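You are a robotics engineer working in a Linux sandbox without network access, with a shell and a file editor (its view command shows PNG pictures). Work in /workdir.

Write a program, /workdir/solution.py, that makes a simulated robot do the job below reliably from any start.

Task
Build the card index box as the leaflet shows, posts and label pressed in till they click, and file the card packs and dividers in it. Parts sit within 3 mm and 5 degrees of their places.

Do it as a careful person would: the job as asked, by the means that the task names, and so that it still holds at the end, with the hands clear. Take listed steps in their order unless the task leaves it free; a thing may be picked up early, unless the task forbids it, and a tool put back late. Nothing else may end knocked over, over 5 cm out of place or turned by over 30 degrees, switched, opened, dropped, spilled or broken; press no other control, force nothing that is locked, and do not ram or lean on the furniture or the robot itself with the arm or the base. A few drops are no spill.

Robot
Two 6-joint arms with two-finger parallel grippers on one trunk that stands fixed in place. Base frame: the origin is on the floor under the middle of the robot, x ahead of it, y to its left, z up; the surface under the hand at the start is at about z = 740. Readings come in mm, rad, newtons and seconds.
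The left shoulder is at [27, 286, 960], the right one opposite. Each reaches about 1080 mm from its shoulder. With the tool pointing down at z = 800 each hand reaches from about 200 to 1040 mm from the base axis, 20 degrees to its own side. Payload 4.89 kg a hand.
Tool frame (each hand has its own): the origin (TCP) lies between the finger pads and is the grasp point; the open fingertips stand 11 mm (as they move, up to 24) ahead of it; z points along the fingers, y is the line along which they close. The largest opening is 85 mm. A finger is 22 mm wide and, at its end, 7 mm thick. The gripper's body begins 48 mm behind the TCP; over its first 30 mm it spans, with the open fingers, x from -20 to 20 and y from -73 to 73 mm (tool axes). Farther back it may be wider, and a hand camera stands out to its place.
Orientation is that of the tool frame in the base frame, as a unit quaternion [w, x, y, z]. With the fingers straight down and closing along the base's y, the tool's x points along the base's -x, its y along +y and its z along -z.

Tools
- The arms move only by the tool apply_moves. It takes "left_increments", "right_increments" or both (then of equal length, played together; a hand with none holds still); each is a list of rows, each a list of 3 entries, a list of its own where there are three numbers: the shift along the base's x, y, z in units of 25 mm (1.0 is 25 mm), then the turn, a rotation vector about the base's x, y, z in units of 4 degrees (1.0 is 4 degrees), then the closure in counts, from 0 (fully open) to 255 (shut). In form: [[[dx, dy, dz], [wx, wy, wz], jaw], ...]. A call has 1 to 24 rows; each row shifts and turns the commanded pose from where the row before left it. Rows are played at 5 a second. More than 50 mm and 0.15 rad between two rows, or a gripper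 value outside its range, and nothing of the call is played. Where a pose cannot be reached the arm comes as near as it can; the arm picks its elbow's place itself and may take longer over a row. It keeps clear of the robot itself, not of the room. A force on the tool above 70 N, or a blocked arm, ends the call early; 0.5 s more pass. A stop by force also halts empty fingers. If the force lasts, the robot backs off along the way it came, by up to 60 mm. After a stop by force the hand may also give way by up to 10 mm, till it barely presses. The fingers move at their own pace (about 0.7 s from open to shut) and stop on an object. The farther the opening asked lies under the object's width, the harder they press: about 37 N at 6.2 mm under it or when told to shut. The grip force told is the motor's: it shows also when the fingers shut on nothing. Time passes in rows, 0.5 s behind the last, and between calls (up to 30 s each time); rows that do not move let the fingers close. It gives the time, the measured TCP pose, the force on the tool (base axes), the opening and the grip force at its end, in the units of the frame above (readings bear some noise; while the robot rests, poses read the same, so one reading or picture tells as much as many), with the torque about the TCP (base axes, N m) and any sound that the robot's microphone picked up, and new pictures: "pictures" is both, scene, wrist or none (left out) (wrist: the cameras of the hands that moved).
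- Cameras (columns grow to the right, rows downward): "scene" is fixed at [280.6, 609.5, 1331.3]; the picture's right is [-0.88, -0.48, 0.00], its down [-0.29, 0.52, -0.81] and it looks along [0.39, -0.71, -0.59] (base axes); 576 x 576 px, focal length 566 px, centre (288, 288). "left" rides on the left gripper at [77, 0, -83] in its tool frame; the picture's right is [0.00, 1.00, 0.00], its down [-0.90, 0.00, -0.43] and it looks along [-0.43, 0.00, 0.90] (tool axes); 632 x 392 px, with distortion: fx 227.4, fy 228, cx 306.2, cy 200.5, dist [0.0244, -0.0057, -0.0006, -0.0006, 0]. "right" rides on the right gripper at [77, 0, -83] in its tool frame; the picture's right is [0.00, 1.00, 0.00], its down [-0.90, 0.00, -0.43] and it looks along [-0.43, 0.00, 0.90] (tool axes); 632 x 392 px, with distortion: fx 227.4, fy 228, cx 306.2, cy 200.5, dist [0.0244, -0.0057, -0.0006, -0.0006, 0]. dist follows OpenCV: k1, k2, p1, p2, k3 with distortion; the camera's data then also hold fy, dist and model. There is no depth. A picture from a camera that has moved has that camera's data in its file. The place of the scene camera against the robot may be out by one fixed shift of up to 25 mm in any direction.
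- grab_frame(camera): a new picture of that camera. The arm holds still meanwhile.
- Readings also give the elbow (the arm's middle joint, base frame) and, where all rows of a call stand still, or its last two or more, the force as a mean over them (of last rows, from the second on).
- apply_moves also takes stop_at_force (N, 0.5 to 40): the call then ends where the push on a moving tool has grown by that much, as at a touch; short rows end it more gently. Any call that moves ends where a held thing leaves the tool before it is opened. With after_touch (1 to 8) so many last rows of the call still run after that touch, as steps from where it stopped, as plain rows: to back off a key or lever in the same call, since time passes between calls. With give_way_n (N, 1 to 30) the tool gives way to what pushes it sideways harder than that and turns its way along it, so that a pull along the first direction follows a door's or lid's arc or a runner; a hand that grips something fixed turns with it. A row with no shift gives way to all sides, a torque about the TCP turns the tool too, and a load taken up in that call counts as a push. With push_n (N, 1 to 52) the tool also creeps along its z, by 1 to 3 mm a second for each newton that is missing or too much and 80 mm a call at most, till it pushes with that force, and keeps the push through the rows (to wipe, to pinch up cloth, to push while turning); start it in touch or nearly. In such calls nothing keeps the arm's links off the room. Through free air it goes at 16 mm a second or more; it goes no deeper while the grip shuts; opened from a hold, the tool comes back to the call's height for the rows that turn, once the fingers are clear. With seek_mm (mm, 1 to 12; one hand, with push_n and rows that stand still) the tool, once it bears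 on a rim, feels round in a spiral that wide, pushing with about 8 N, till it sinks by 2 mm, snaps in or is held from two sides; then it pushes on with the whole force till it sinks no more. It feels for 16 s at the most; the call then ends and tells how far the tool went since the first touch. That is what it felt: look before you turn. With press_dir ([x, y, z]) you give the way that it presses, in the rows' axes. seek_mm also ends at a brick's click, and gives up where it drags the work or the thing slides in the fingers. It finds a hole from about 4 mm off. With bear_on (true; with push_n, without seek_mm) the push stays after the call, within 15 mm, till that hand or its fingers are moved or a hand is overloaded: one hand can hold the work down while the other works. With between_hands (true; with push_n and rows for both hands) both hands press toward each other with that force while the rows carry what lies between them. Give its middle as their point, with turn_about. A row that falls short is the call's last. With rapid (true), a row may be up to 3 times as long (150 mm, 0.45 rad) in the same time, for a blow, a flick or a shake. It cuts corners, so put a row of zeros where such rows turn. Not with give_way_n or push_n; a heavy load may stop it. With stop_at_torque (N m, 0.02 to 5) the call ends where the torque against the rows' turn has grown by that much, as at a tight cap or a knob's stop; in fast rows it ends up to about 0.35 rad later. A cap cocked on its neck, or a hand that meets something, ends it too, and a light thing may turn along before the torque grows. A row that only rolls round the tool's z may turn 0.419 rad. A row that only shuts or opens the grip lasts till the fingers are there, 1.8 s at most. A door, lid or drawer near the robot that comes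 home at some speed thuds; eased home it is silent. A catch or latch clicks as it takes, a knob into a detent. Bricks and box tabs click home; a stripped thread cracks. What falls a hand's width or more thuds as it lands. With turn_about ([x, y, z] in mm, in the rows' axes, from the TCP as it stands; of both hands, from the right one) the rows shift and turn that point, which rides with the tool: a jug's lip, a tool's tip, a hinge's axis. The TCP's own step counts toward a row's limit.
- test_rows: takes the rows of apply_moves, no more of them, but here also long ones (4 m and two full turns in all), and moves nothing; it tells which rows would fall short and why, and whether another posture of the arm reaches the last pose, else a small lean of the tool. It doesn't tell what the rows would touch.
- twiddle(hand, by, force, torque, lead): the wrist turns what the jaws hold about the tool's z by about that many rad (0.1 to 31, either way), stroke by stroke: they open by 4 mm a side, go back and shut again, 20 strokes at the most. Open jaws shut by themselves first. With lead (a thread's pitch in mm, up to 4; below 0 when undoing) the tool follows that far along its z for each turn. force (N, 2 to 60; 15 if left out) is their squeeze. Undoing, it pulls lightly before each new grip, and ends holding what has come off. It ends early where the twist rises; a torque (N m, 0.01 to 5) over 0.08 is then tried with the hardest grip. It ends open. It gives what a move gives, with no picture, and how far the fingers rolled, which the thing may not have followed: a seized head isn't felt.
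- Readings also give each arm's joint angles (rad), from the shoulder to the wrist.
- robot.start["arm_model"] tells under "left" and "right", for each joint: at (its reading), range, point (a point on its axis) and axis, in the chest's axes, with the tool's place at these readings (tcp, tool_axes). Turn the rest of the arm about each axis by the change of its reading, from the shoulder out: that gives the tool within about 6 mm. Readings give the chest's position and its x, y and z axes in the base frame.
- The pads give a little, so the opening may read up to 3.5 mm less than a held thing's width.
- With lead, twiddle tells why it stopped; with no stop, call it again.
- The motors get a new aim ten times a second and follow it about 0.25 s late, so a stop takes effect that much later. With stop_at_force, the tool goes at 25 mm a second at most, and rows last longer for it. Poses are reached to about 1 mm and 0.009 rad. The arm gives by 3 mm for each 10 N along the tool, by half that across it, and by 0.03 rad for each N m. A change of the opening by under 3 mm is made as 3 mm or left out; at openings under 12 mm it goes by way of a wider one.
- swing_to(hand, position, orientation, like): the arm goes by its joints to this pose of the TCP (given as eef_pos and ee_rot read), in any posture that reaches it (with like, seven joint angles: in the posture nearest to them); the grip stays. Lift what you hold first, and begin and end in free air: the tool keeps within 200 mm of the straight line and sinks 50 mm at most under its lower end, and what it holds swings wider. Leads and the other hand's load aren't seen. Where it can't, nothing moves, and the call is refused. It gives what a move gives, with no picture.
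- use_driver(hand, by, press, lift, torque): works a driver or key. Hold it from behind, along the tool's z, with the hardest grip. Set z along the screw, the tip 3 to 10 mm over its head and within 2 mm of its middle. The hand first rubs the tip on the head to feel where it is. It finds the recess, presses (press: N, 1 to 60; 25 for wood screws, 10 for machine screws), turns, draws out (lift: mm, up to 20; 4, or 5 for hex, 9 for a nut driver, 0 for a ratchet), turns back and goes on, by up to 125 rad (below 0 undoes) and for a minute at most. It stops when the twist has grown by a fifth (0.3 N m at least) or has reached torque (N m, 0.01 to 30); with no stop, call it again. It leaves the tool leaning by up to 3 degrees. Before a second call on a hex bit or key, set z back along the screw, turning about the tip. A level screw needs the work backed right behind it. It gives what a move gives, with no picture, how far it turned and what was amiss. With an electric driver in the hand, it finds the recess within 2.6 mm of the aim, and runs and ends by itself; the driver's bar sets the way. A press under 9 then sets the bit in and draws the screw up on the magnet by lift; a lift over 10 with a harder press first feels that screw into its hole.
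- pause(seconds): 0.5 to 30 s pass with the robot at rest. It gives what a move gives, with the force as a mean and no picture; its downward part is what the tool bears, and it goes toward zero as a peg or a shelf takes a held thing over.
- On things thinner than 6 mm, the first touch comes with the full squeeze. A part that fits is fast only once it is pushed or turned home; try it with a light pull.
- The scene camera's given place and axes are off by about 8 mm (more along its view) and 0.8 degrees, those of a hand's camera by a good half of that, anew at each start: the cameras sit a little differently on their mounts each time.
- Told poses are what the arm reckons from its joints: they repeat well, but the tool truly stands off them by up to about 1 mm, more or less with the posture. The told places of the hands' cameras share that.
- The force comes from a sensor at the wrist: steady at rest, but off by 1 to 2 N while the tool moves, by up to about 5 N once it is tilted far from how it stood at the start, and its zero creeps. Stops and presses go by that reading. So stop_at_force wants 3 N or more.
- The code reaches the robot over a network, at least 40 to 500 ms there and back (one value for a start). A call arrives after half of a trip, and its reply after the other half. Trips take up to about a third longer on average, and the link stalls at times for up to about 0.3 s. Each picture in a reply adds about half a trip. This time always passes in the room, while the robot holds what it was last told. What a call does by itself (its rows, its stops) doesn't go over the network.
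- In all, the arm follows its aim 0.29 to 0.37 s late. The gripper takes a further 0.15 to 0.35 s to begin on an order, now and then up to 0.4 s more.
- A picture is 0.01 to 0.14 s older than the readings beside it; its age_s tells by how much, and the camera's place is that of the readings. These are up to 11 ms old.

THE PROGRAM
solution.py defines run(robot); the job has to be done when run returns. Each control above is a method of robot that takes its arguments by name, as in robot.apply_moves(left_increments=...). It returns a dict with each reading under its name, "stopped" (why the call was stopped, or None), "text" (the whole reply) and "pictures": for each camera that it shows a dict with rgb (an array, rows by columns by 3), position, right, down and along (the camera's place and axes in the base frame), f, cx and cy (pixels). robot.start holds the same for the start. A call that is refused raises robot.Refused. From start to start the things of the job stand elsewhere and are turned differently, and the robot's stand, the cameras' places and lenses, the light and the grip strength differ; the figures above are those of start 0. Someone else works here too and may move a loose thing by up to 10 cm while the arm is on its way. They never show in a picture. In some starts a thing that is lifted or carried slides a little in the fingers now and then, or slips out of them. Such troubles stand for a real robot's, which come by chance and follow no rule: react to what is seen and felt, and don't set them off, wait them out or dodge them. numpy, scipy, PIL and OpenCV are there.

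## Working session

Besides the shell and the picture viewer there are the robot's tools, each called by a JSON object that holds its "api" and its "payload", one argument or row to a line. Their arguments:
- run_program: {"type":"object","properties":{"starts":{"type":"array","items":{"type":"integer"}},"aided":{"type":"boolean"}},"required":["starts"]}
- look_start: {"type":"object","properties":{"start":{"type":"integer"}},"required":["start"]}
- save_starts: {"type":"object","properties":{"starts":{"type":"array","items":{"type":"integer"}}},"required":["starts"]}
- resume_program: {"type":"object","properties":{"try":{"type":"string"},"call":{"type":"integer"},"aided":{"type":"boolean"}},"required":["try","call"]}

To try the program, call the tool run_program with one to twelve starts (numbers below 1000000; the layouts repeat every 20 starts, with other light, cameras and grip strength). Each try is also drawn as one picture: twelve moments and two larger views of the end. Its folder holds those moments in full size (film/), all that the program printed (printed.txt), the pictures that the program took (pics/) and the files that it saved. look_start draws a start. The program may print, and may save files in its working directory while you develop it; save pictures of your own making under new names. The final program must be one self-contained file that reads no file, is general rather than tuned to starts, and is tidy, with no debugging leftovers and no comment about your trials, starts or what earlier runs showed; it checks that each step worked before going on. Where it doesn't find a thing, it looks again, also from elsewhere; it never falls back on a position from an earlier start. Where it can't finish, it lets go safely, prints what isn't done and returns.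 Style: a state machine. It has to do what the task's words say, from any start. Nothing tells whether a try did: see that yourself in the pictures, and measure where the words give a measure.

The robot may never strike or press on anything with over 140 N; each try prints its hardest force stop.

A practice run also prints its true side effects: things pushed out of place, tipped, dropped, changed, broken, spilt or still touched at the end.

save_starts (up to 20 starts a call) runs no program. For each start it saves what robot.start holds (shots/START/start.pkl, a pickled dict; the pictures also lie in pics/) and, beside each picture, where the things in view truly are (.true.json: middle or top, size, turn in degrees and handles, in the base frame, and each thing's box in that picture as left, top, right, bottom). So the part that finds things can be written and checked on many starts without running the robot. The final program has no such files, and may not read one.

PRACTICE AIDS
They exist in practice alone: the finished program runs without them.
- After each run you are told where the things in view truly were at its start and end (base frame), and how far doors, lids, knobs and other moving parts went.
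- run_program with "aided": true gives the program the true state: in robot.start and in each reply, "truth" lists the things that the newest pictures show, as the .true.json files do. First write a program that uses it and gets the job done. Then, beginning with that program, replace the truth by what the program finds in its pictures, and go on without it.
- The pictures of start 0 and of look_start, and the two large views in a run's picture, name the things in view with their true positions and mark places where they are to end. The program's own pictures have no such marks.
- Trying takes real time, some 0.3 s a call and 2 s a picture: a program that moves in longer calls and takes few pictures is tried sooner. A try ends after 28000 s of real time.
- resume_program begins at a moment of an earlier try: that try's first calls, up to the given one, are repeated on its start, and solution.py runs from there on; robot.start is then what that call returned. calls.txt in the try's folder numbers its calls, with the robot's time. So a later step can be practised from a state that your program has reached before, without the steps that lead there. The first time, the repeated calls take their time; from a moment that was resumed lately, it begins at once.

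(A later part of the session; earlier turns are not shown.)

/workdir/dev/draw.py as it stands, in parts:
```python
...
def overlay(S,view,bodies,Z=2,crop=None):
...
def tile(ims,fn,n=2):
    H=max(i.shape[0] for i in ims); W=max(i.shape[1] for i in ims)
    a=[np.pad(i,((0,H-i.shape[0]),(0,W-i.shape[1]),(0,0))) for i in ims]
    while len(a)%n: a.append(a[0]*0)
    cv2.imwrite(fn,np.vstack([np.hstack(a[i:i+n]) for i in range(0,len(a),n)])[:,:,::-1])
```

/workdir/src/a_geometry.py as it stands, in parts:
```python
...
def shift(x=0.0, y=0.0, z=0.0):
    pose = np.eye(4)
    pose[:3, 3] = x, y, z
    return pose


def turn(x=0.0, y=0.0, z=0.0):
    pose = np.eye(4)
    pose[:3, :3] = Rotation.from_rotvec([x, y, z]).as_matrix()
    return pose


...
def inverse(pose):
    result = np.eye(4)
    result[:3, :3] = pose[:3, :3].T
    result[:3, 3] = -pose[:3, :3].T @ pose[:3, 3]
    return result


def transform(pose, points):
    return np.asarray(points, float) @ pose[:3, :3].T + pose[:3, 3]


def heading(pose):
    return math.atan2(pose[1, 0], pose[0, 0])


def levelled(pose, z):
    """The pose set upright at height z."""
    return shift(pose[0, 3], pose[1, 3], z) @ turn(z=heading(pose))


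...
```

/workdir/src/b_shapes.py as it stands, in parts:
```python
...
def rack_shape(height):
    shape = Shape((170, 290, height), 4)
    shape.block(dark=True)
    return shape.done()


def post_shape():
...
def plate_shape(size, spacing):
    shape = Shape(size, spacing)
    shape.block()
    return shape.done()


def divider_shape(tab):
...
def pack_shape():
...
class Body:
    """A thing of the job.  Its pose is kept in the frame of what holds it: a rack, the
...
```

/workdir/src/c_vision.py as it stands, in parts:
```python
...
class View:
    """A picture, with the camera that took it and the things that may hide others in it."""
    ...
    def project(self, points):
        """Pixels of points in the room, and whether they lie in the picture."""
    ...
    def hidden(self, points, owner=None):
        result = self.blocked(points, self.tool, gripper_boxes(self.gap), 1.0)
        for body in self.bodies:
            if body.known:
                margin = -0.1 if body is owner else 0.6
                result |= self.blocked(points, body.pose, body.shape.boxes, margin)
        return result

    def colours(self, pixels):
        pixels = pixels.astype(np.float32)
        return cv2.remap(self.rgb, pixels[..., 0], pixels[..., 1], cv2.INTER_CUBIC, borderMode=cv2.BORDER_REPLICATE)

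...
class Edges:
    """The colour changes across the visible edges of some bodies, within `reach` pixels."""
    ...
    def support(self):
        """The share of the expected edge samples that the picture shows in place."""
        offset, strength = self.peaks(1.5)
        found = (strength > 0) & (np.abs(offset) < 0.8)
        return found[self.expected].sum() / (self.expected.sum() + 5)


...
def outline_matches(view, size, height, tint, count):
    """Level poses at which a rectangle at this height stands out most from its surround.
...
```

```bash
cd /workdir; python3 - <<'E'
import pickle,sys
sys.path.insert(0,'dev'); from draw import *
ims=[]
for s in (3,13,16):
    L=pickle.load(open(f'/workdir/runs/007_start{s}/log.pkl','rb'))
    for l in L[:2]: ims.append(l[2]['pictures'][l[1]]['rgb'])
tile(ims,'pics/a.png',2)
E
python3 - <<'E'
import json,glob
for s in range(20):
    T={}
    for f in glob.glob(f'/workdir/shots/{s}/pics/*.true.json'):
        d=json.load(open(f))
        for t in (d if isinstance(d,list) else d.get('things',d)):
            T.setdefault(t['name'],t)
    b=T['index box base']
    print(s,'base',b['centre'][:2],b['yaw'],'|',[(n[:5],T[n]['centre'][:2],T[n]['yaw']) for n in ('green card pack','blue card pack','pink card pack','red divider') if n in T])
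E
```

```text
0 base [601.0, 23.0] -134.0 | [('green', [657.0, -215.0], -90.0), ('blue ', [713.0, -215.0], -90.0), ('pink ', [769.0, -215.0], -90.0), ('red d', [695.0, 255.0], -90.0)]
1 base [643.0, -7.0] 93.0 | [('green', [657.0, -215.0], -90.0), ('blue ', [713.0, -215.0], -90.0), ('pink ', [769.0, -215.0], -90.0), ('red d', [695.0, 255.0], -90.0)]
2 base [621.0, -85.0] 64.0 | [('green', [607.0, -315.0], -90.0), ('blue ', [663.0, -315.0], -90.0), ('pink ', [719.0, -315.0], -90.0), ('red d', [645.0, 155.0], -90.0)]
3 base [655.0, 27.0] -140.0 | [('green', [657.0, -215.0], -90.0), ('blue ', [776.0, -312.0], -180.0), ('pink ', [769.0, -215.0], -90.0), ('red d', [695.0, 255.0], -90.0)]
4 base [561.0, -41.0] 29.0 | [('green', [607.0, -265.0], -90.0), ('blue ', [663.0, -265.0], -90.0), ('pink ', [719.0, -265.0], -90.0), ('red d', [645.0, 207.0], -91.0)]
5 base [663.0, 11.0] -165.0 | [('green', [657.0, -215.0], -90.0), ('blue ', [713.0, -215.0], -90.0), ('pink ', [769.0, -215.0], -90.0), ('red d', [698.0, 262.0], -89.0)]
6 base [614.0, 23.0] -155.0 | [('green', [680.0, -320.0], -3.0), ('blue ', [662.0, -202.0], -78.0), ('pink ', [716.0, -190.0], -78.0), ('red d', [645.0, 255.0], -90.0)]
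7 base [717.0, -81.0] -117.0 | [('green', [707.0, -315.0], -90.0), ('blue ', [763.0, -315.0], -90.0), ('pink ', [819.0, -315.0], -90.0), ('red d', [745.0, 155.0], -90.0)]
8 base [628.0, 9.0] -101.0 | [('green', [657.0, -215.0], -90.0), ('blue ', [713.0, -215.0], -90.0), ('pink ', [769.0, -215.0], -90.0), ('red d', [707.0, 258.0], -90.0)]
9 base [634.0, -2.0] -99.0 | [('green', [657.0, -215.0], -90.0), ('blue ', [713.0, -215.0], -90.0), ('pink ', [769.0, -215.0], -90.0), ('red d', [695.0, 255.0], -90.0)]
10 base [681.0, -61.0] -94.0 | [('green', [707.0, -265.0], -90.0), ('blue ', [763.0, -265.0], -90.0), ('pink ', [819.0, -265.0], -90.0), ('red d', [745.0, 205.0], -90.0)]
11 base [669.0, 14.0] 178.0 | [('green', [657.0, -215.0], -90.0), ('blue ', [713.0, -215.0], -90.0), ('pink ', [769.0, -215.0], -90.0), ('red d', [695.0, 255.0], -90.0)]
12 base [644.0, 3.0] 20.0 | [('green', [659.0, -230.0], -95.0), ('blue ', [714.0, -235.0], -95.0), ('pink ', [770.0, -240.0], -95.0), ('red d', [695.0, 255.0], -90.0)]
13 base [577.0, -60.0] -84.0 | [('green', [607.0, -265.0], -90.0), ('blue ', [663.0, -265.0], -90.0), ('pink ', [770.0, -334.0], -84.0), ('red d', [645.0, 205.0], -90.0)]
14 base [722.0, -4.0] -88.0 | [('green', [757.0, -215.0], -90.0), ('blue ', [813.0, -215.0], -90.0), ('pink ', [869.0, -215.0], -90.0), ('red d', [795.0, 255.0], -90.0)]
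15 base [662.0, 2.0] 159.0 | [('green', [657.0, -215.0], -90.0), ('blue ', [713.0, -215.0], -90.0), ('pink ', [769.0, -215.0], -90.0), ('red d', [701.0, 260.0], -88.0)]
16 base [665.0, 19.0] -88.0 | [('green', [657.0, -215.0], -90.0), ('blue ', [675.0, -320.0], -178.0), ('pink ', [769.0, -215.0], -90.0), ('red d', [695.0, 255.0], -90.0)]
17 base [556.0, -52.0] -8.0 | [('green', [640.0, -371.0], 175.0), ('blue ', [663.0, -265.0], -90.0), ('pink ', [719.0, -265.0], -90.0), ('red d', [645.0, 205.0], -90.0)]
18 base [610.0, 23.0] -7.0 | [('green', [659.0, -219.0], -93.0), ('blue ', [715.0, -222.0], -93.0), ('pink ', [771.0, -225.0], -93.0), ('red d', [701.0, 257.0], -91.0)]
19 base [732.0, -54.0] -166.0 | [('green', [757.0, -265.0], -90.0), ('blue ', [813.0, -265.0], -90.0), ('pink ', [869.0, -265.0], -90.0), ('red d', [795.0, 205.0], -90.0)]
```

View /workdir/pics/a.png

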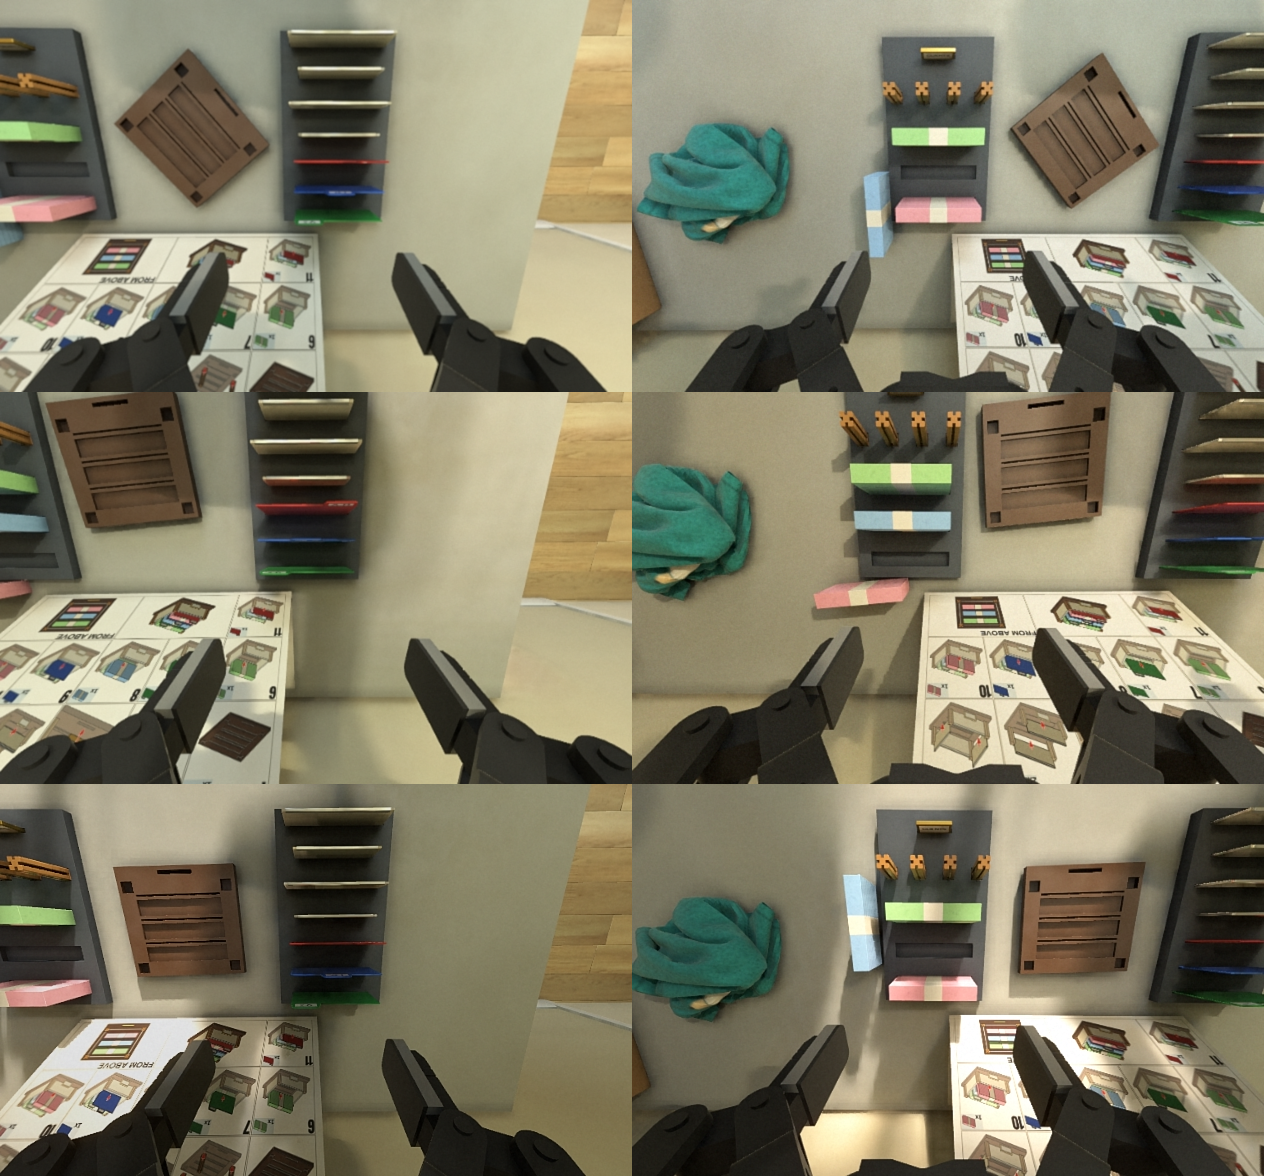

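```bash
cd /workdir; cat > dev/lib.py <<'E'
import sys,pickle,time,types,glob,numpy as np
sys.path.insert(0,'/workdir/dev'); from draw import *
np.set_printoptions(precision=2,suppress=True,linewidth=200)
S=types.ModuleType('S'); sys.modules['S']=S
exec(compile(''.join(open(f).read() for f in sorted(glob.glob('/workdir/src/[a-y]_*.py'))),'S','exec'),S.__dict__)
globals().update({k:v for k,v in S.__dict__.items() if k[0]!='_'})
def tool(r,h):
    q=r[h+'_ee_rot']; T=shift(*r[h+'_eef_pos']); T[:3,:3]=Rotation.from_quat([*q[1:],q[0]]).as_matrix(); return T
def mount(r,h):
    p=r['pictures'][h]; T=shift(*p['position']); T[:3,:3]=Rotation.from_matrix(np.array([p['right'],p['down'],p['along']]).T).as_matrix(); return inverse(tool(r,h))@T
E
cat > dev/t2.py <<'E'
from lib import *
ims=[]
def kit():
    cr=Body('cr',rack_shape(14)); pr=Body('pr',rack_shape(18)); P=[]
    P.append(Body('label',plate_shape((50,5,34),1.5),cr,shift(0,-118,6)))
    for x in (-66,-22,22,66): P.append(Body('post',post_shape(),cr,shift(x,-60,6)))
    for n,y in (('green',2),('blue',58),('pink',114)): P.append(Body(n+' pack',pack_shape(),cr,shift(0,y,6)))
    for L,y in ((141,-126),(115,-84),(141,-42),(115,0)): P.append(Body('panel',plate_shape((L,3,58),2.5),pr,shift(0,y,6)))
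    for n,t,y in (('red',-42,42),('blue',0,84),('green',42,126)): P.append(Body(n+' div',divider_shape(t),pr,shift(0,y,6)))
    return cr,pr,P
for s in [0,1,2,3,4,6,10,12,13,16,17,19]:
    L=pickle.load(open(f'runs/007_start{s}/log.pkl','rb')); st=L[-1][2]
    cr,pr,P=kit()
    for h,rack in (('left',pr),('right',cr)):
        M=mount(st,h)
        r=[l[2] for l in L if l[0]=='survey' and l[1]==h][0]
        grp=[rack]+[p for p in P if p.parent is rack]
        v=View(r['pictures'][h],tool(r,h),M,85,grp); t0=time.time()
        res=[]
        for m in outline_matches(v,(170,290),740+rack.shape.size[2],(-.33,-.33,-.33),3):
            for q in range(2):
                rack.local=levelled(m@turn(z=q*math.pi),740)
                sup=fit(v,[rack],rack,(20,20,5,.01,.01,.2),(8,8,0,0,0,.06))
                sup2=fit(v,grp,rack,(20,20,5,.01,.01,.2)); res.append((sup2,sup,rack.local))
        res.sort(key=lambda a:-a[0]); rack.local=res[0][2]
        print(s,h,np.array([a[:2] for a in res[:4]]).ravel(),rack.local[:3,3],round(heading(rack.local)/DEG,1),round(time.time()-t0,1), np.array([Edges(v,[b],1.5).support() for b in grp]))
        ims.append(overlay(S,v,grp,3,(200,0,430,250)))
tile(ims[:2]+ims[6:8]+ims[10:12],'pics/a.png',3)
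E
python3 dev/t2.py
```

```text
0 left [0.7  0.95 0.54 0.9  0.46 0.81 0.38 0.89] [657.76 251.58 730.17] -90.0 1.1 [0.94 0.89 0.91 0.87 0.83 0.28 0.2  0.38]
0 right [0.6  0.75 0.44 0.71 0.43 0.73 0.41 0.55] [ 662.75 -214.07  737.77] -89.6 1.3 [0.74 0.08 0.72 0.67 0.54 0.72 0.34 0.37 0.58]
1 left [0.7  0.95 0.49 0.92 0.44 0.79 0.43 0.78] [658.38 247.31 732.12] -90.0 1.1 [0.94 0.9  0.83 0.81 0.87 0.29 0.2  0.47]
1 right [0.47 0.76 0.47 0.68 0.46 0.78 0.42 0.56] [ 630.57 -221.27  735.42] 90.1 1.4 [0.76 0.71 0.37 0.52 0.41 0.21 0.39 0.39 0.13]
2 left [0.62 0.81 0.48 0.72 0.48 0.8  0.46 0.72] [600.5  154.59 740.94] -90.1 1.1 [0.71 0.   0.64 0.58 0.63 0.72 0.49 0.34]
2 right [0.89 0.9  0.46 0.74 0.45 0.77 0.45 0.85] [ 613.49 -319.52  732.72] -90.3 1.4 [0.89 0.81 0.86 0.92 0.85 0.89 0.78 0.96 0.76]
3 left [0.68 0.96 0.42 0.88 0.42 0.93 0.41 0.87] [663.32 256.47 738.32] -90.2 1.1 [0.95 0.88 0.92 0.9  0.91 0.15 0.26 0.3 ]
3 right [0.81 0.94 0.43 0.72 0.35 0.76 0.33 0.83] [ 666.34 -209.16  732.52] -89.8 1.4 [0.94 0.92 0.74 0.76 0.74 0.84 0.95 0.17 0.97]
4 left [0.55 0.88 0.54 0.66 0.53 0.74 0.52 0.88] [598.6  206.54 733.26] -90.4 1.1 [0.65 0.   0.85 0.42 0.33 0.62 0.62 0.18]
4 right [0.42 0.68 0.4  0.72 0.37 0.55 0.35 0.53] [609.17 207.83 739.68] 89.8 1.4 [0.65 0.58 0.24 0.34 0.22 0.   0.41 0.38 0.45]
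6 left [0.65 0.84 0.55 0.81 0.53 0.78 0.52 0.76] [611.56 252.22 736.11] -89.7 1.1 [0.82 0.   0.71 0.73 0.79 0.28 0.43 0.48]
6 right [0.78 0.7  0.37 0.66 0.34 0.66 0.33 0.48] [ 601.91 -214.9   741.61] -78.7 1.3 [0.69 0.67 0.82 0.7  0.94 0.88 0.19 0.95 0.95]
10 left [0.56 0.88 0.54 0.9  0.5  0.86 0.48 0.88] [705.31 208.66 732.84] 89.9 1.1 [0.84 0.05 0.45 0.61 0.74 0.81 0.22 0.52]
10 right [0.43 0.6  0.42 0.61 0.38 0.66 0.32 0.57] [693.83 213.35 736.11] 89.5 1.4 [0.52 0.38 0.32 0.42 0.3  0.41 0.53 0.44 0.36]
12 left [0.63 0.96 0.55 0.93 0.55 0.93 0.43 0.87] [653.92 257.74 736.39] -89.6 1.1 [0.67 0.78 0.43 0.3  0.28 0.66 0.9  0.69]
12 right [0.93 0.93 0.4  0.78 0.39 0.72 0.35 0.82] [ 654.72 -233.11  743.03] -94.2 1.4 [0.91 0.92 0.69 0.92 0.96 0.93 0.95 0.95 0.97]
13 left [0.5  0.71 0.49 0.87 0.46 0.78 0.45 0.75] [640.93 210.75 751.  ] 90.3 1.1 [0.7  0.15 0.71 0.71 0.62 0.12 0.21 0.67]
13 right [0.6  0.81 0.45 0.51 0.45 0.77 0.43 0.44] [ 603.83 -257.96  739.69] -90.2 1.4 [0.68 0.27 0.73 0.57 0.57 0.72 0.43 0.51 0.33]
16 left [0.71 0.97 0.52 0.96 0.48 0.89 0.47 0.9 ] [657.84 250.28 740.08] -89.4 1.1 [0.66 0.78 0.22 0.68 0.55 0.78 0.94 0.79]
16 right [0.39 0.5  0.38 0.66 0.33 0.78 0.31 0.79] [ 674.96 -219.34  742.56] -89.9 1.3 [0.49 0.27 0.38 0.51 0.18 0.46 0.6  0.14 0.32]
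17 left [0.62 0.93 0.56 0.6  0.53 0.69 0.46 0.47] [597.61 202.48 745.01] -89.4 1.1 [0.6  0.   0.54 0.82 0.26 0.71 0.47 0.66]
17 right [0.46 0.5  0.4  0.42 0.4  0.62 0.35 0.75] [632.09 196.85 748.69] 93.0 1.3 [0.47 0.46 0.68 0.43 0.29 0.14 0.27 0.38 0.31]
19 left [0.78 0.97 0.62 0.97 0.53 0.96 0.5  0.94] [756.16 201.39 737.01] -90.0 1.1 [0.9  0.38 0.87 0.66 0.73 0.73 0.96 0.64]
19 right [0.89 0.82 0.41 0.79 0.41 0.7  0.37 0.73] [ 757.32 -262.09  728.84] -90.1 1.7 [0.8  0.62 0.78 0.78 0.79 0.84 0.97 0.95 0.9 ]
```

View /workdir/pics/a.png

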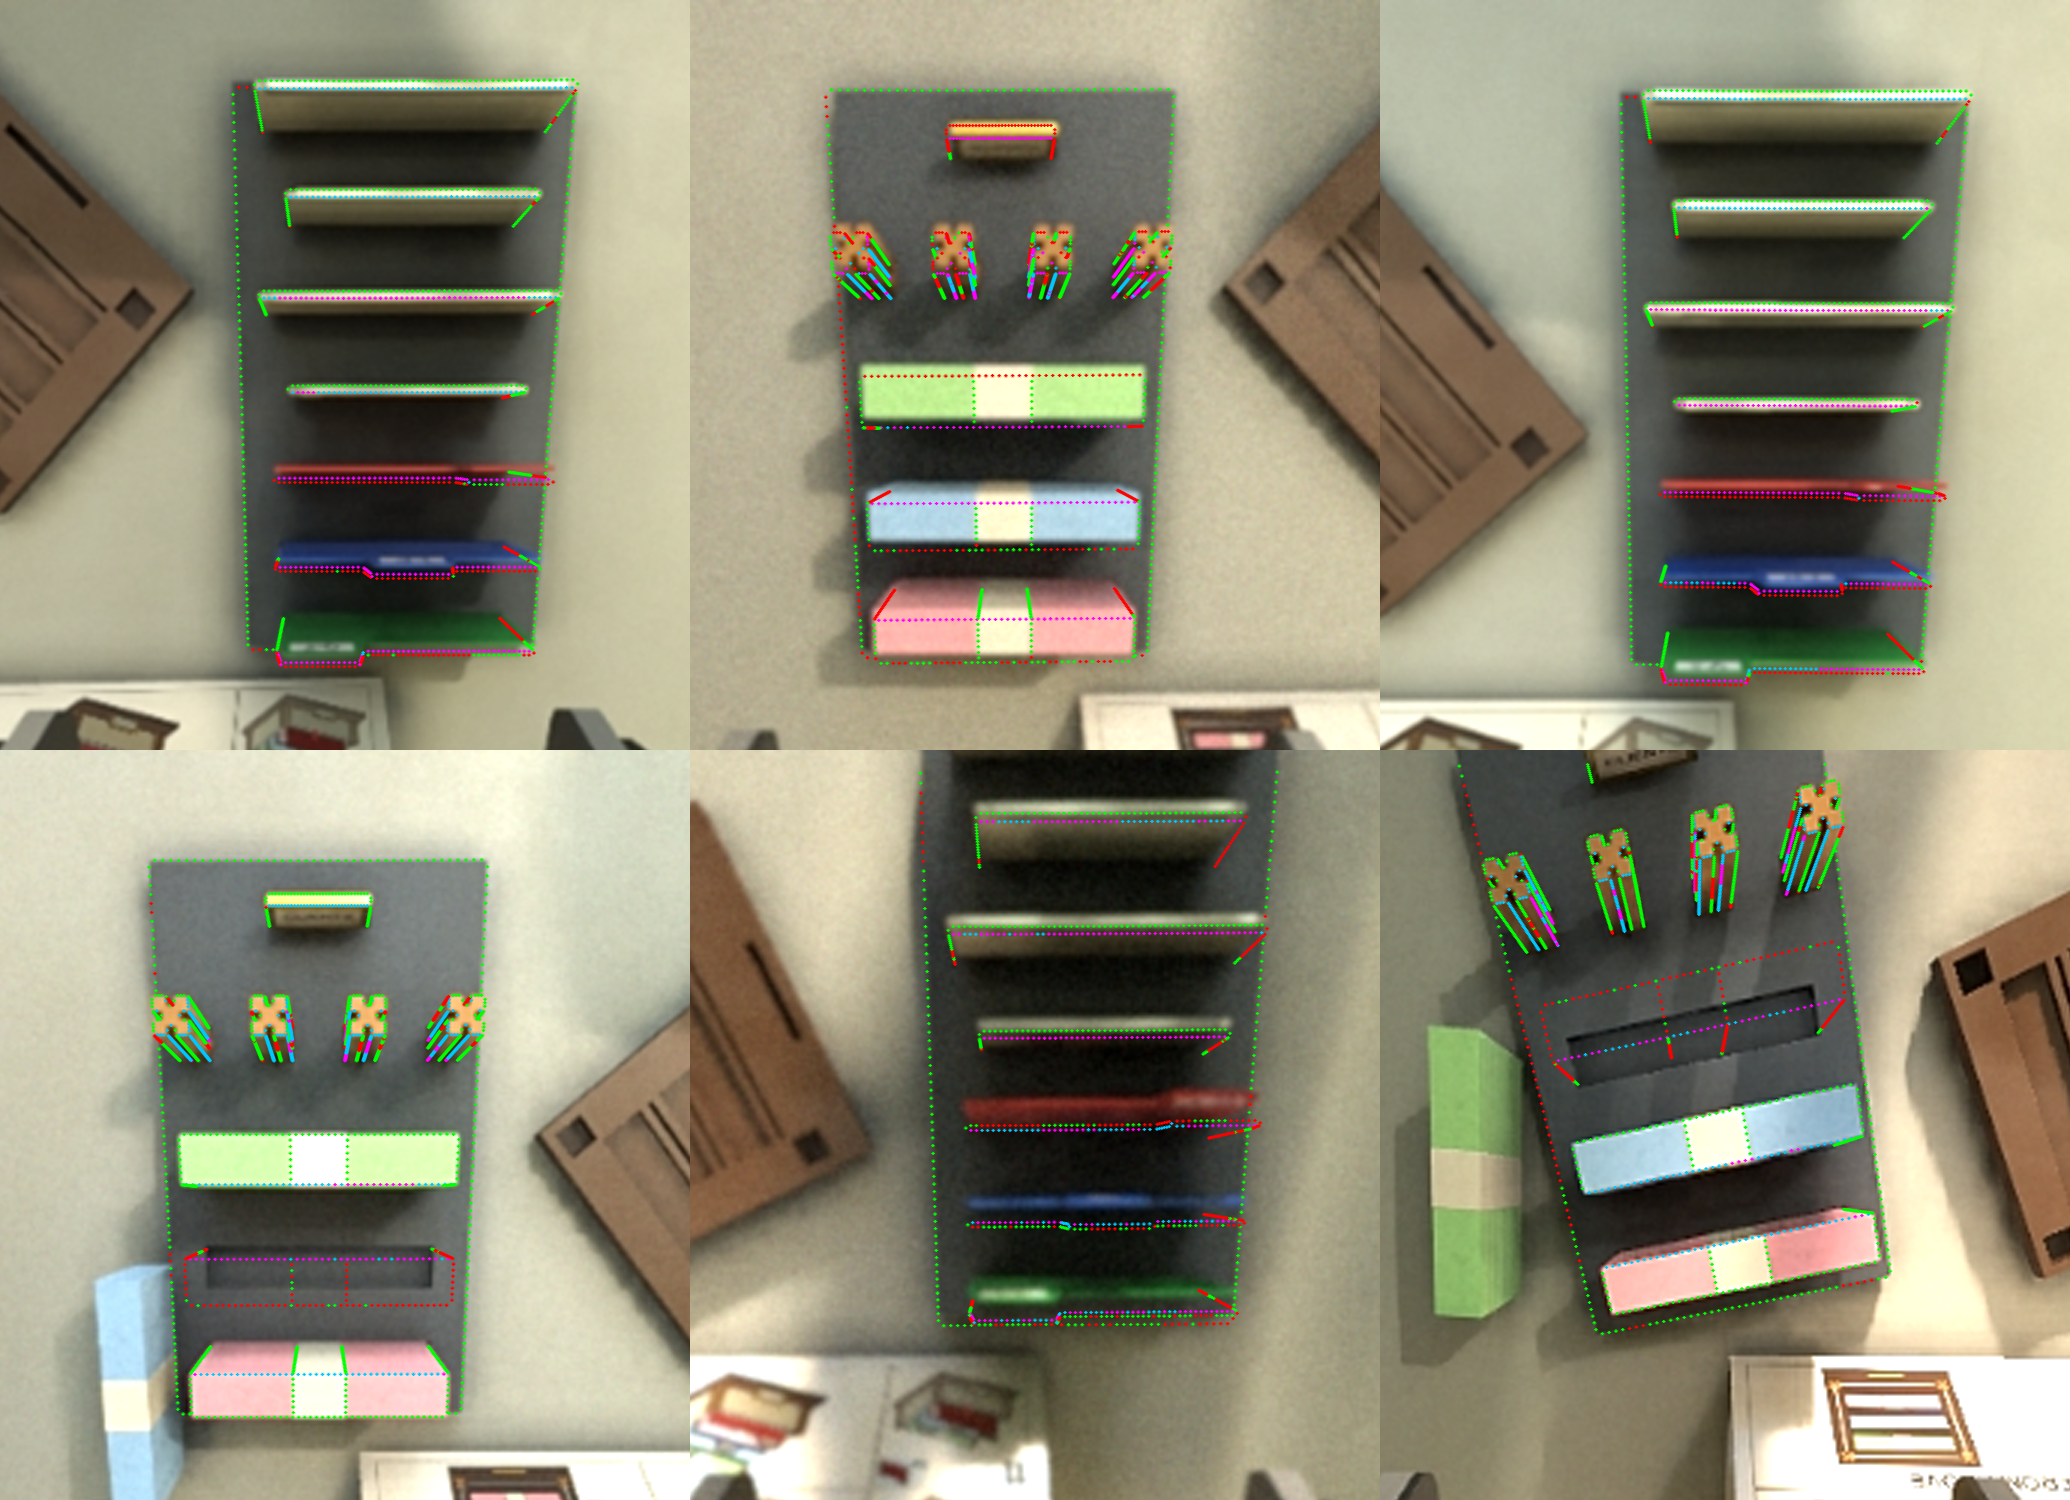

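```bash
cd /workdir; cat > dev/t3.py <<'E'
from lib import *
import collections
import matplotlib; matplotlib.use('Agg'); import matplotlib.pyplot as plt
D=collections.defaultdict(list)
for s in [0,1,2,3,4,6,10,12,13,16,17,19]:
    L=pickle.load(open(f'runs/007_start{s}/log.pkl','rb')); st=L[-1][2]
    for h in ('left','right'):
        M=mount(st,h)
        sv=[l[2] for l in L if l[0]=='survey' and l[1]==h][0]
        lg=np.log(sv['pictures'][h]['rgb'].astype(float)+8)
        ch=np.stack([lg[...,0]-lg[...,1],lg[...,2]-lg[...,1]],-1)
        white=np.median(ch[:200].reshape(-1,2),0); print(s,h,white,np.median(lg[:200,:,1]))
        for l in L:
            if l[1]!=h: continue
            r=l[2]; v=View(r['pictures'][h],tool(r,h),M,85,[])
            for t in r['truth']:
                P=shift(t['centre'][0],t['centre'][1],t['foot_top_z'][0])@turn(z=t['yaw']*DEG); sz=t['size']
                if 'pack' in t['name']: pts=[(x,0,76) for x in (-45,-35,35,45)]
                elif 'divider' in t['name']: pts=[(x,0,z) for x in (-30,0,30) for z in (60,)]
                elif 'base' in t['name']: pts=[(x,0,16) for x in (-76,76)]+[(0,70,16),(0,-58,16)]
                elif 'post' in t['name']: pts=[(0,0,z) for z in (30,40,50)]
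                elif 'label' in t['name']: pts=[(x,0,22) for x in (-10,0,10)]
                else: pts=[(x,0,40) for x in (-20,0,20)]
                p=transform(P,pts); px,ins=v.project(p); ins&=~v.hidden(p)
                if ins.sum()<3: continue
                c=np.median(np.log(np.maximum(v.colours(px[None,ins])[0],0)+8),0)
                D[t['name']].append([c[0]-c[1]-white[0],c[2]-c[1]-white[1],c[1]])
plt.figure(figsize=(11,9))
for n,a in D.items():
    a=np.array(a); plt.scatter(a[:,0],a[:,1],s=8,label=n); print(n,len(a),np.median(a,0))
plt.legend(); plt.grid(); plt.savefig('pics/a.png')
E
python3 dev/t3.py
```

```text
Traceback (most recent call last):
  File "/workdir/dev/t3.py", line 3, in <module>
    import matplotlib; matplotlib.use('Agg'); import matplotlib.pyplot as plt
    ^^^^^^^^^^^^^^^^^
ModuleNotFoundError: No module named 'matplotlib'
```

```bash
cd /workdir; sed -i '/matplotlib/d; /^plt.figure/,$d' dev/t3.py; cat >> dev/t3.py <<'E'
im=np.full((900,1100,3),255,np.uint8)
col={'green card':(120,220,90),'blue card':(90,190,255),'pink':(255,120,190),'red d':(220,0,0),'blue d':(0,0,200),'green d':(0,110,0),'index':(110,60,20),'grooved':(255,140,0),'brass':(200,200,0),'long':(120,120,120),'short':(0,0,0)}
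f=lambda a,b:(int(500+a*350),int(450-b*350))
for k in np.arange(-1.5,1.6,.5):
    cv2.line(im,f(k,-2),f(k,2),(220,220,220)); cv2.line(im,f(-2,k),f(2,k),(220,220,220))
for n,a in D.items():
    a=np.array(a); print(n,len(a),np.median(a,0))
    c=[v for k,v in col.items() if n.startswith(k)][0]
    for p in a: cv2.circle(im,f(*p[:2]),2,c,-1)
cv2.imwrite('pics/a.png',im[:,:,::-1])
E
python3 dev/t3.py
```

```text
0 left [ 0.02 -0.17] 4.927253685157205
0 right [ 0.04 -0.15] 4.90527477843843
1 left [ 0.08 -0.2 ] 4.990432586778736
1 right [ 0.07 -0.19] 4.634728988229636
2 left [ 0.05 -0.21] 4.941642422609304
2 right [ 0.04 -0.17] 4.672828834461906
3 left [ 0.01 -0.16] 5.10594547390058
3 right [ 0.   -0.11] 5.111987788356544
4 left [ 0.01 -0.21] 4.875197323201151
4 right [ 0.01 -0.17] 4.6443908991413725
6 left [ 0.03 -0.17] 4.787491742782046
6 right [ 0.02 -0.18] 4.543294782270004
10 left [ 0.04 -0.19] 5.153291594497779
10 right [ 0.13 -0.24] 4.5217885770490405
12 left [ 0.02 -0.18] 4.969813299576001
12 right [ 0.01 -0.17] 4.948759890378168
13 left [ 0.04 -0.21] 4.990432586778736
13 right [ 0.05 -0.22] 4.820281565605037
16 left [ 0.04 -0.23] 4.859812404361672
16 right [ 0.04 -0.17] 4.762173934797756
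17 left [ 0.07 -0.2 ] 4.9344739331306915
17 right [ 0.   -0.15] 4.762173934797756
19 left [ 0.02 -0.17] 5.049856007249537
19 right [ 0.04 -0.17] 5.003946305945459
index box base 168 [ 0.2  -0.11  4.39]
long box panel 26 [ 0.02 -0.08  4.34]
short box panel 33 [ 0.03 -0.05  4.23]
red divider 15 [0.71 0.03 3.53]
blue divider 18 [-0.29  0.57  3.95]
green divider 18 [-0.69 -0.46  4.25]
grooved corner post 120 [ 0.31 -0.45  4.52]
pink card pack 12 [0.34 0.12 5.1 ]
blue card pack 12 [-0.21  0.23  5.21]
green card pack 12 [-0.24 -0.31  5.3 ]
brass label holder 8 [ 0.09 -0.25  4.73]
```

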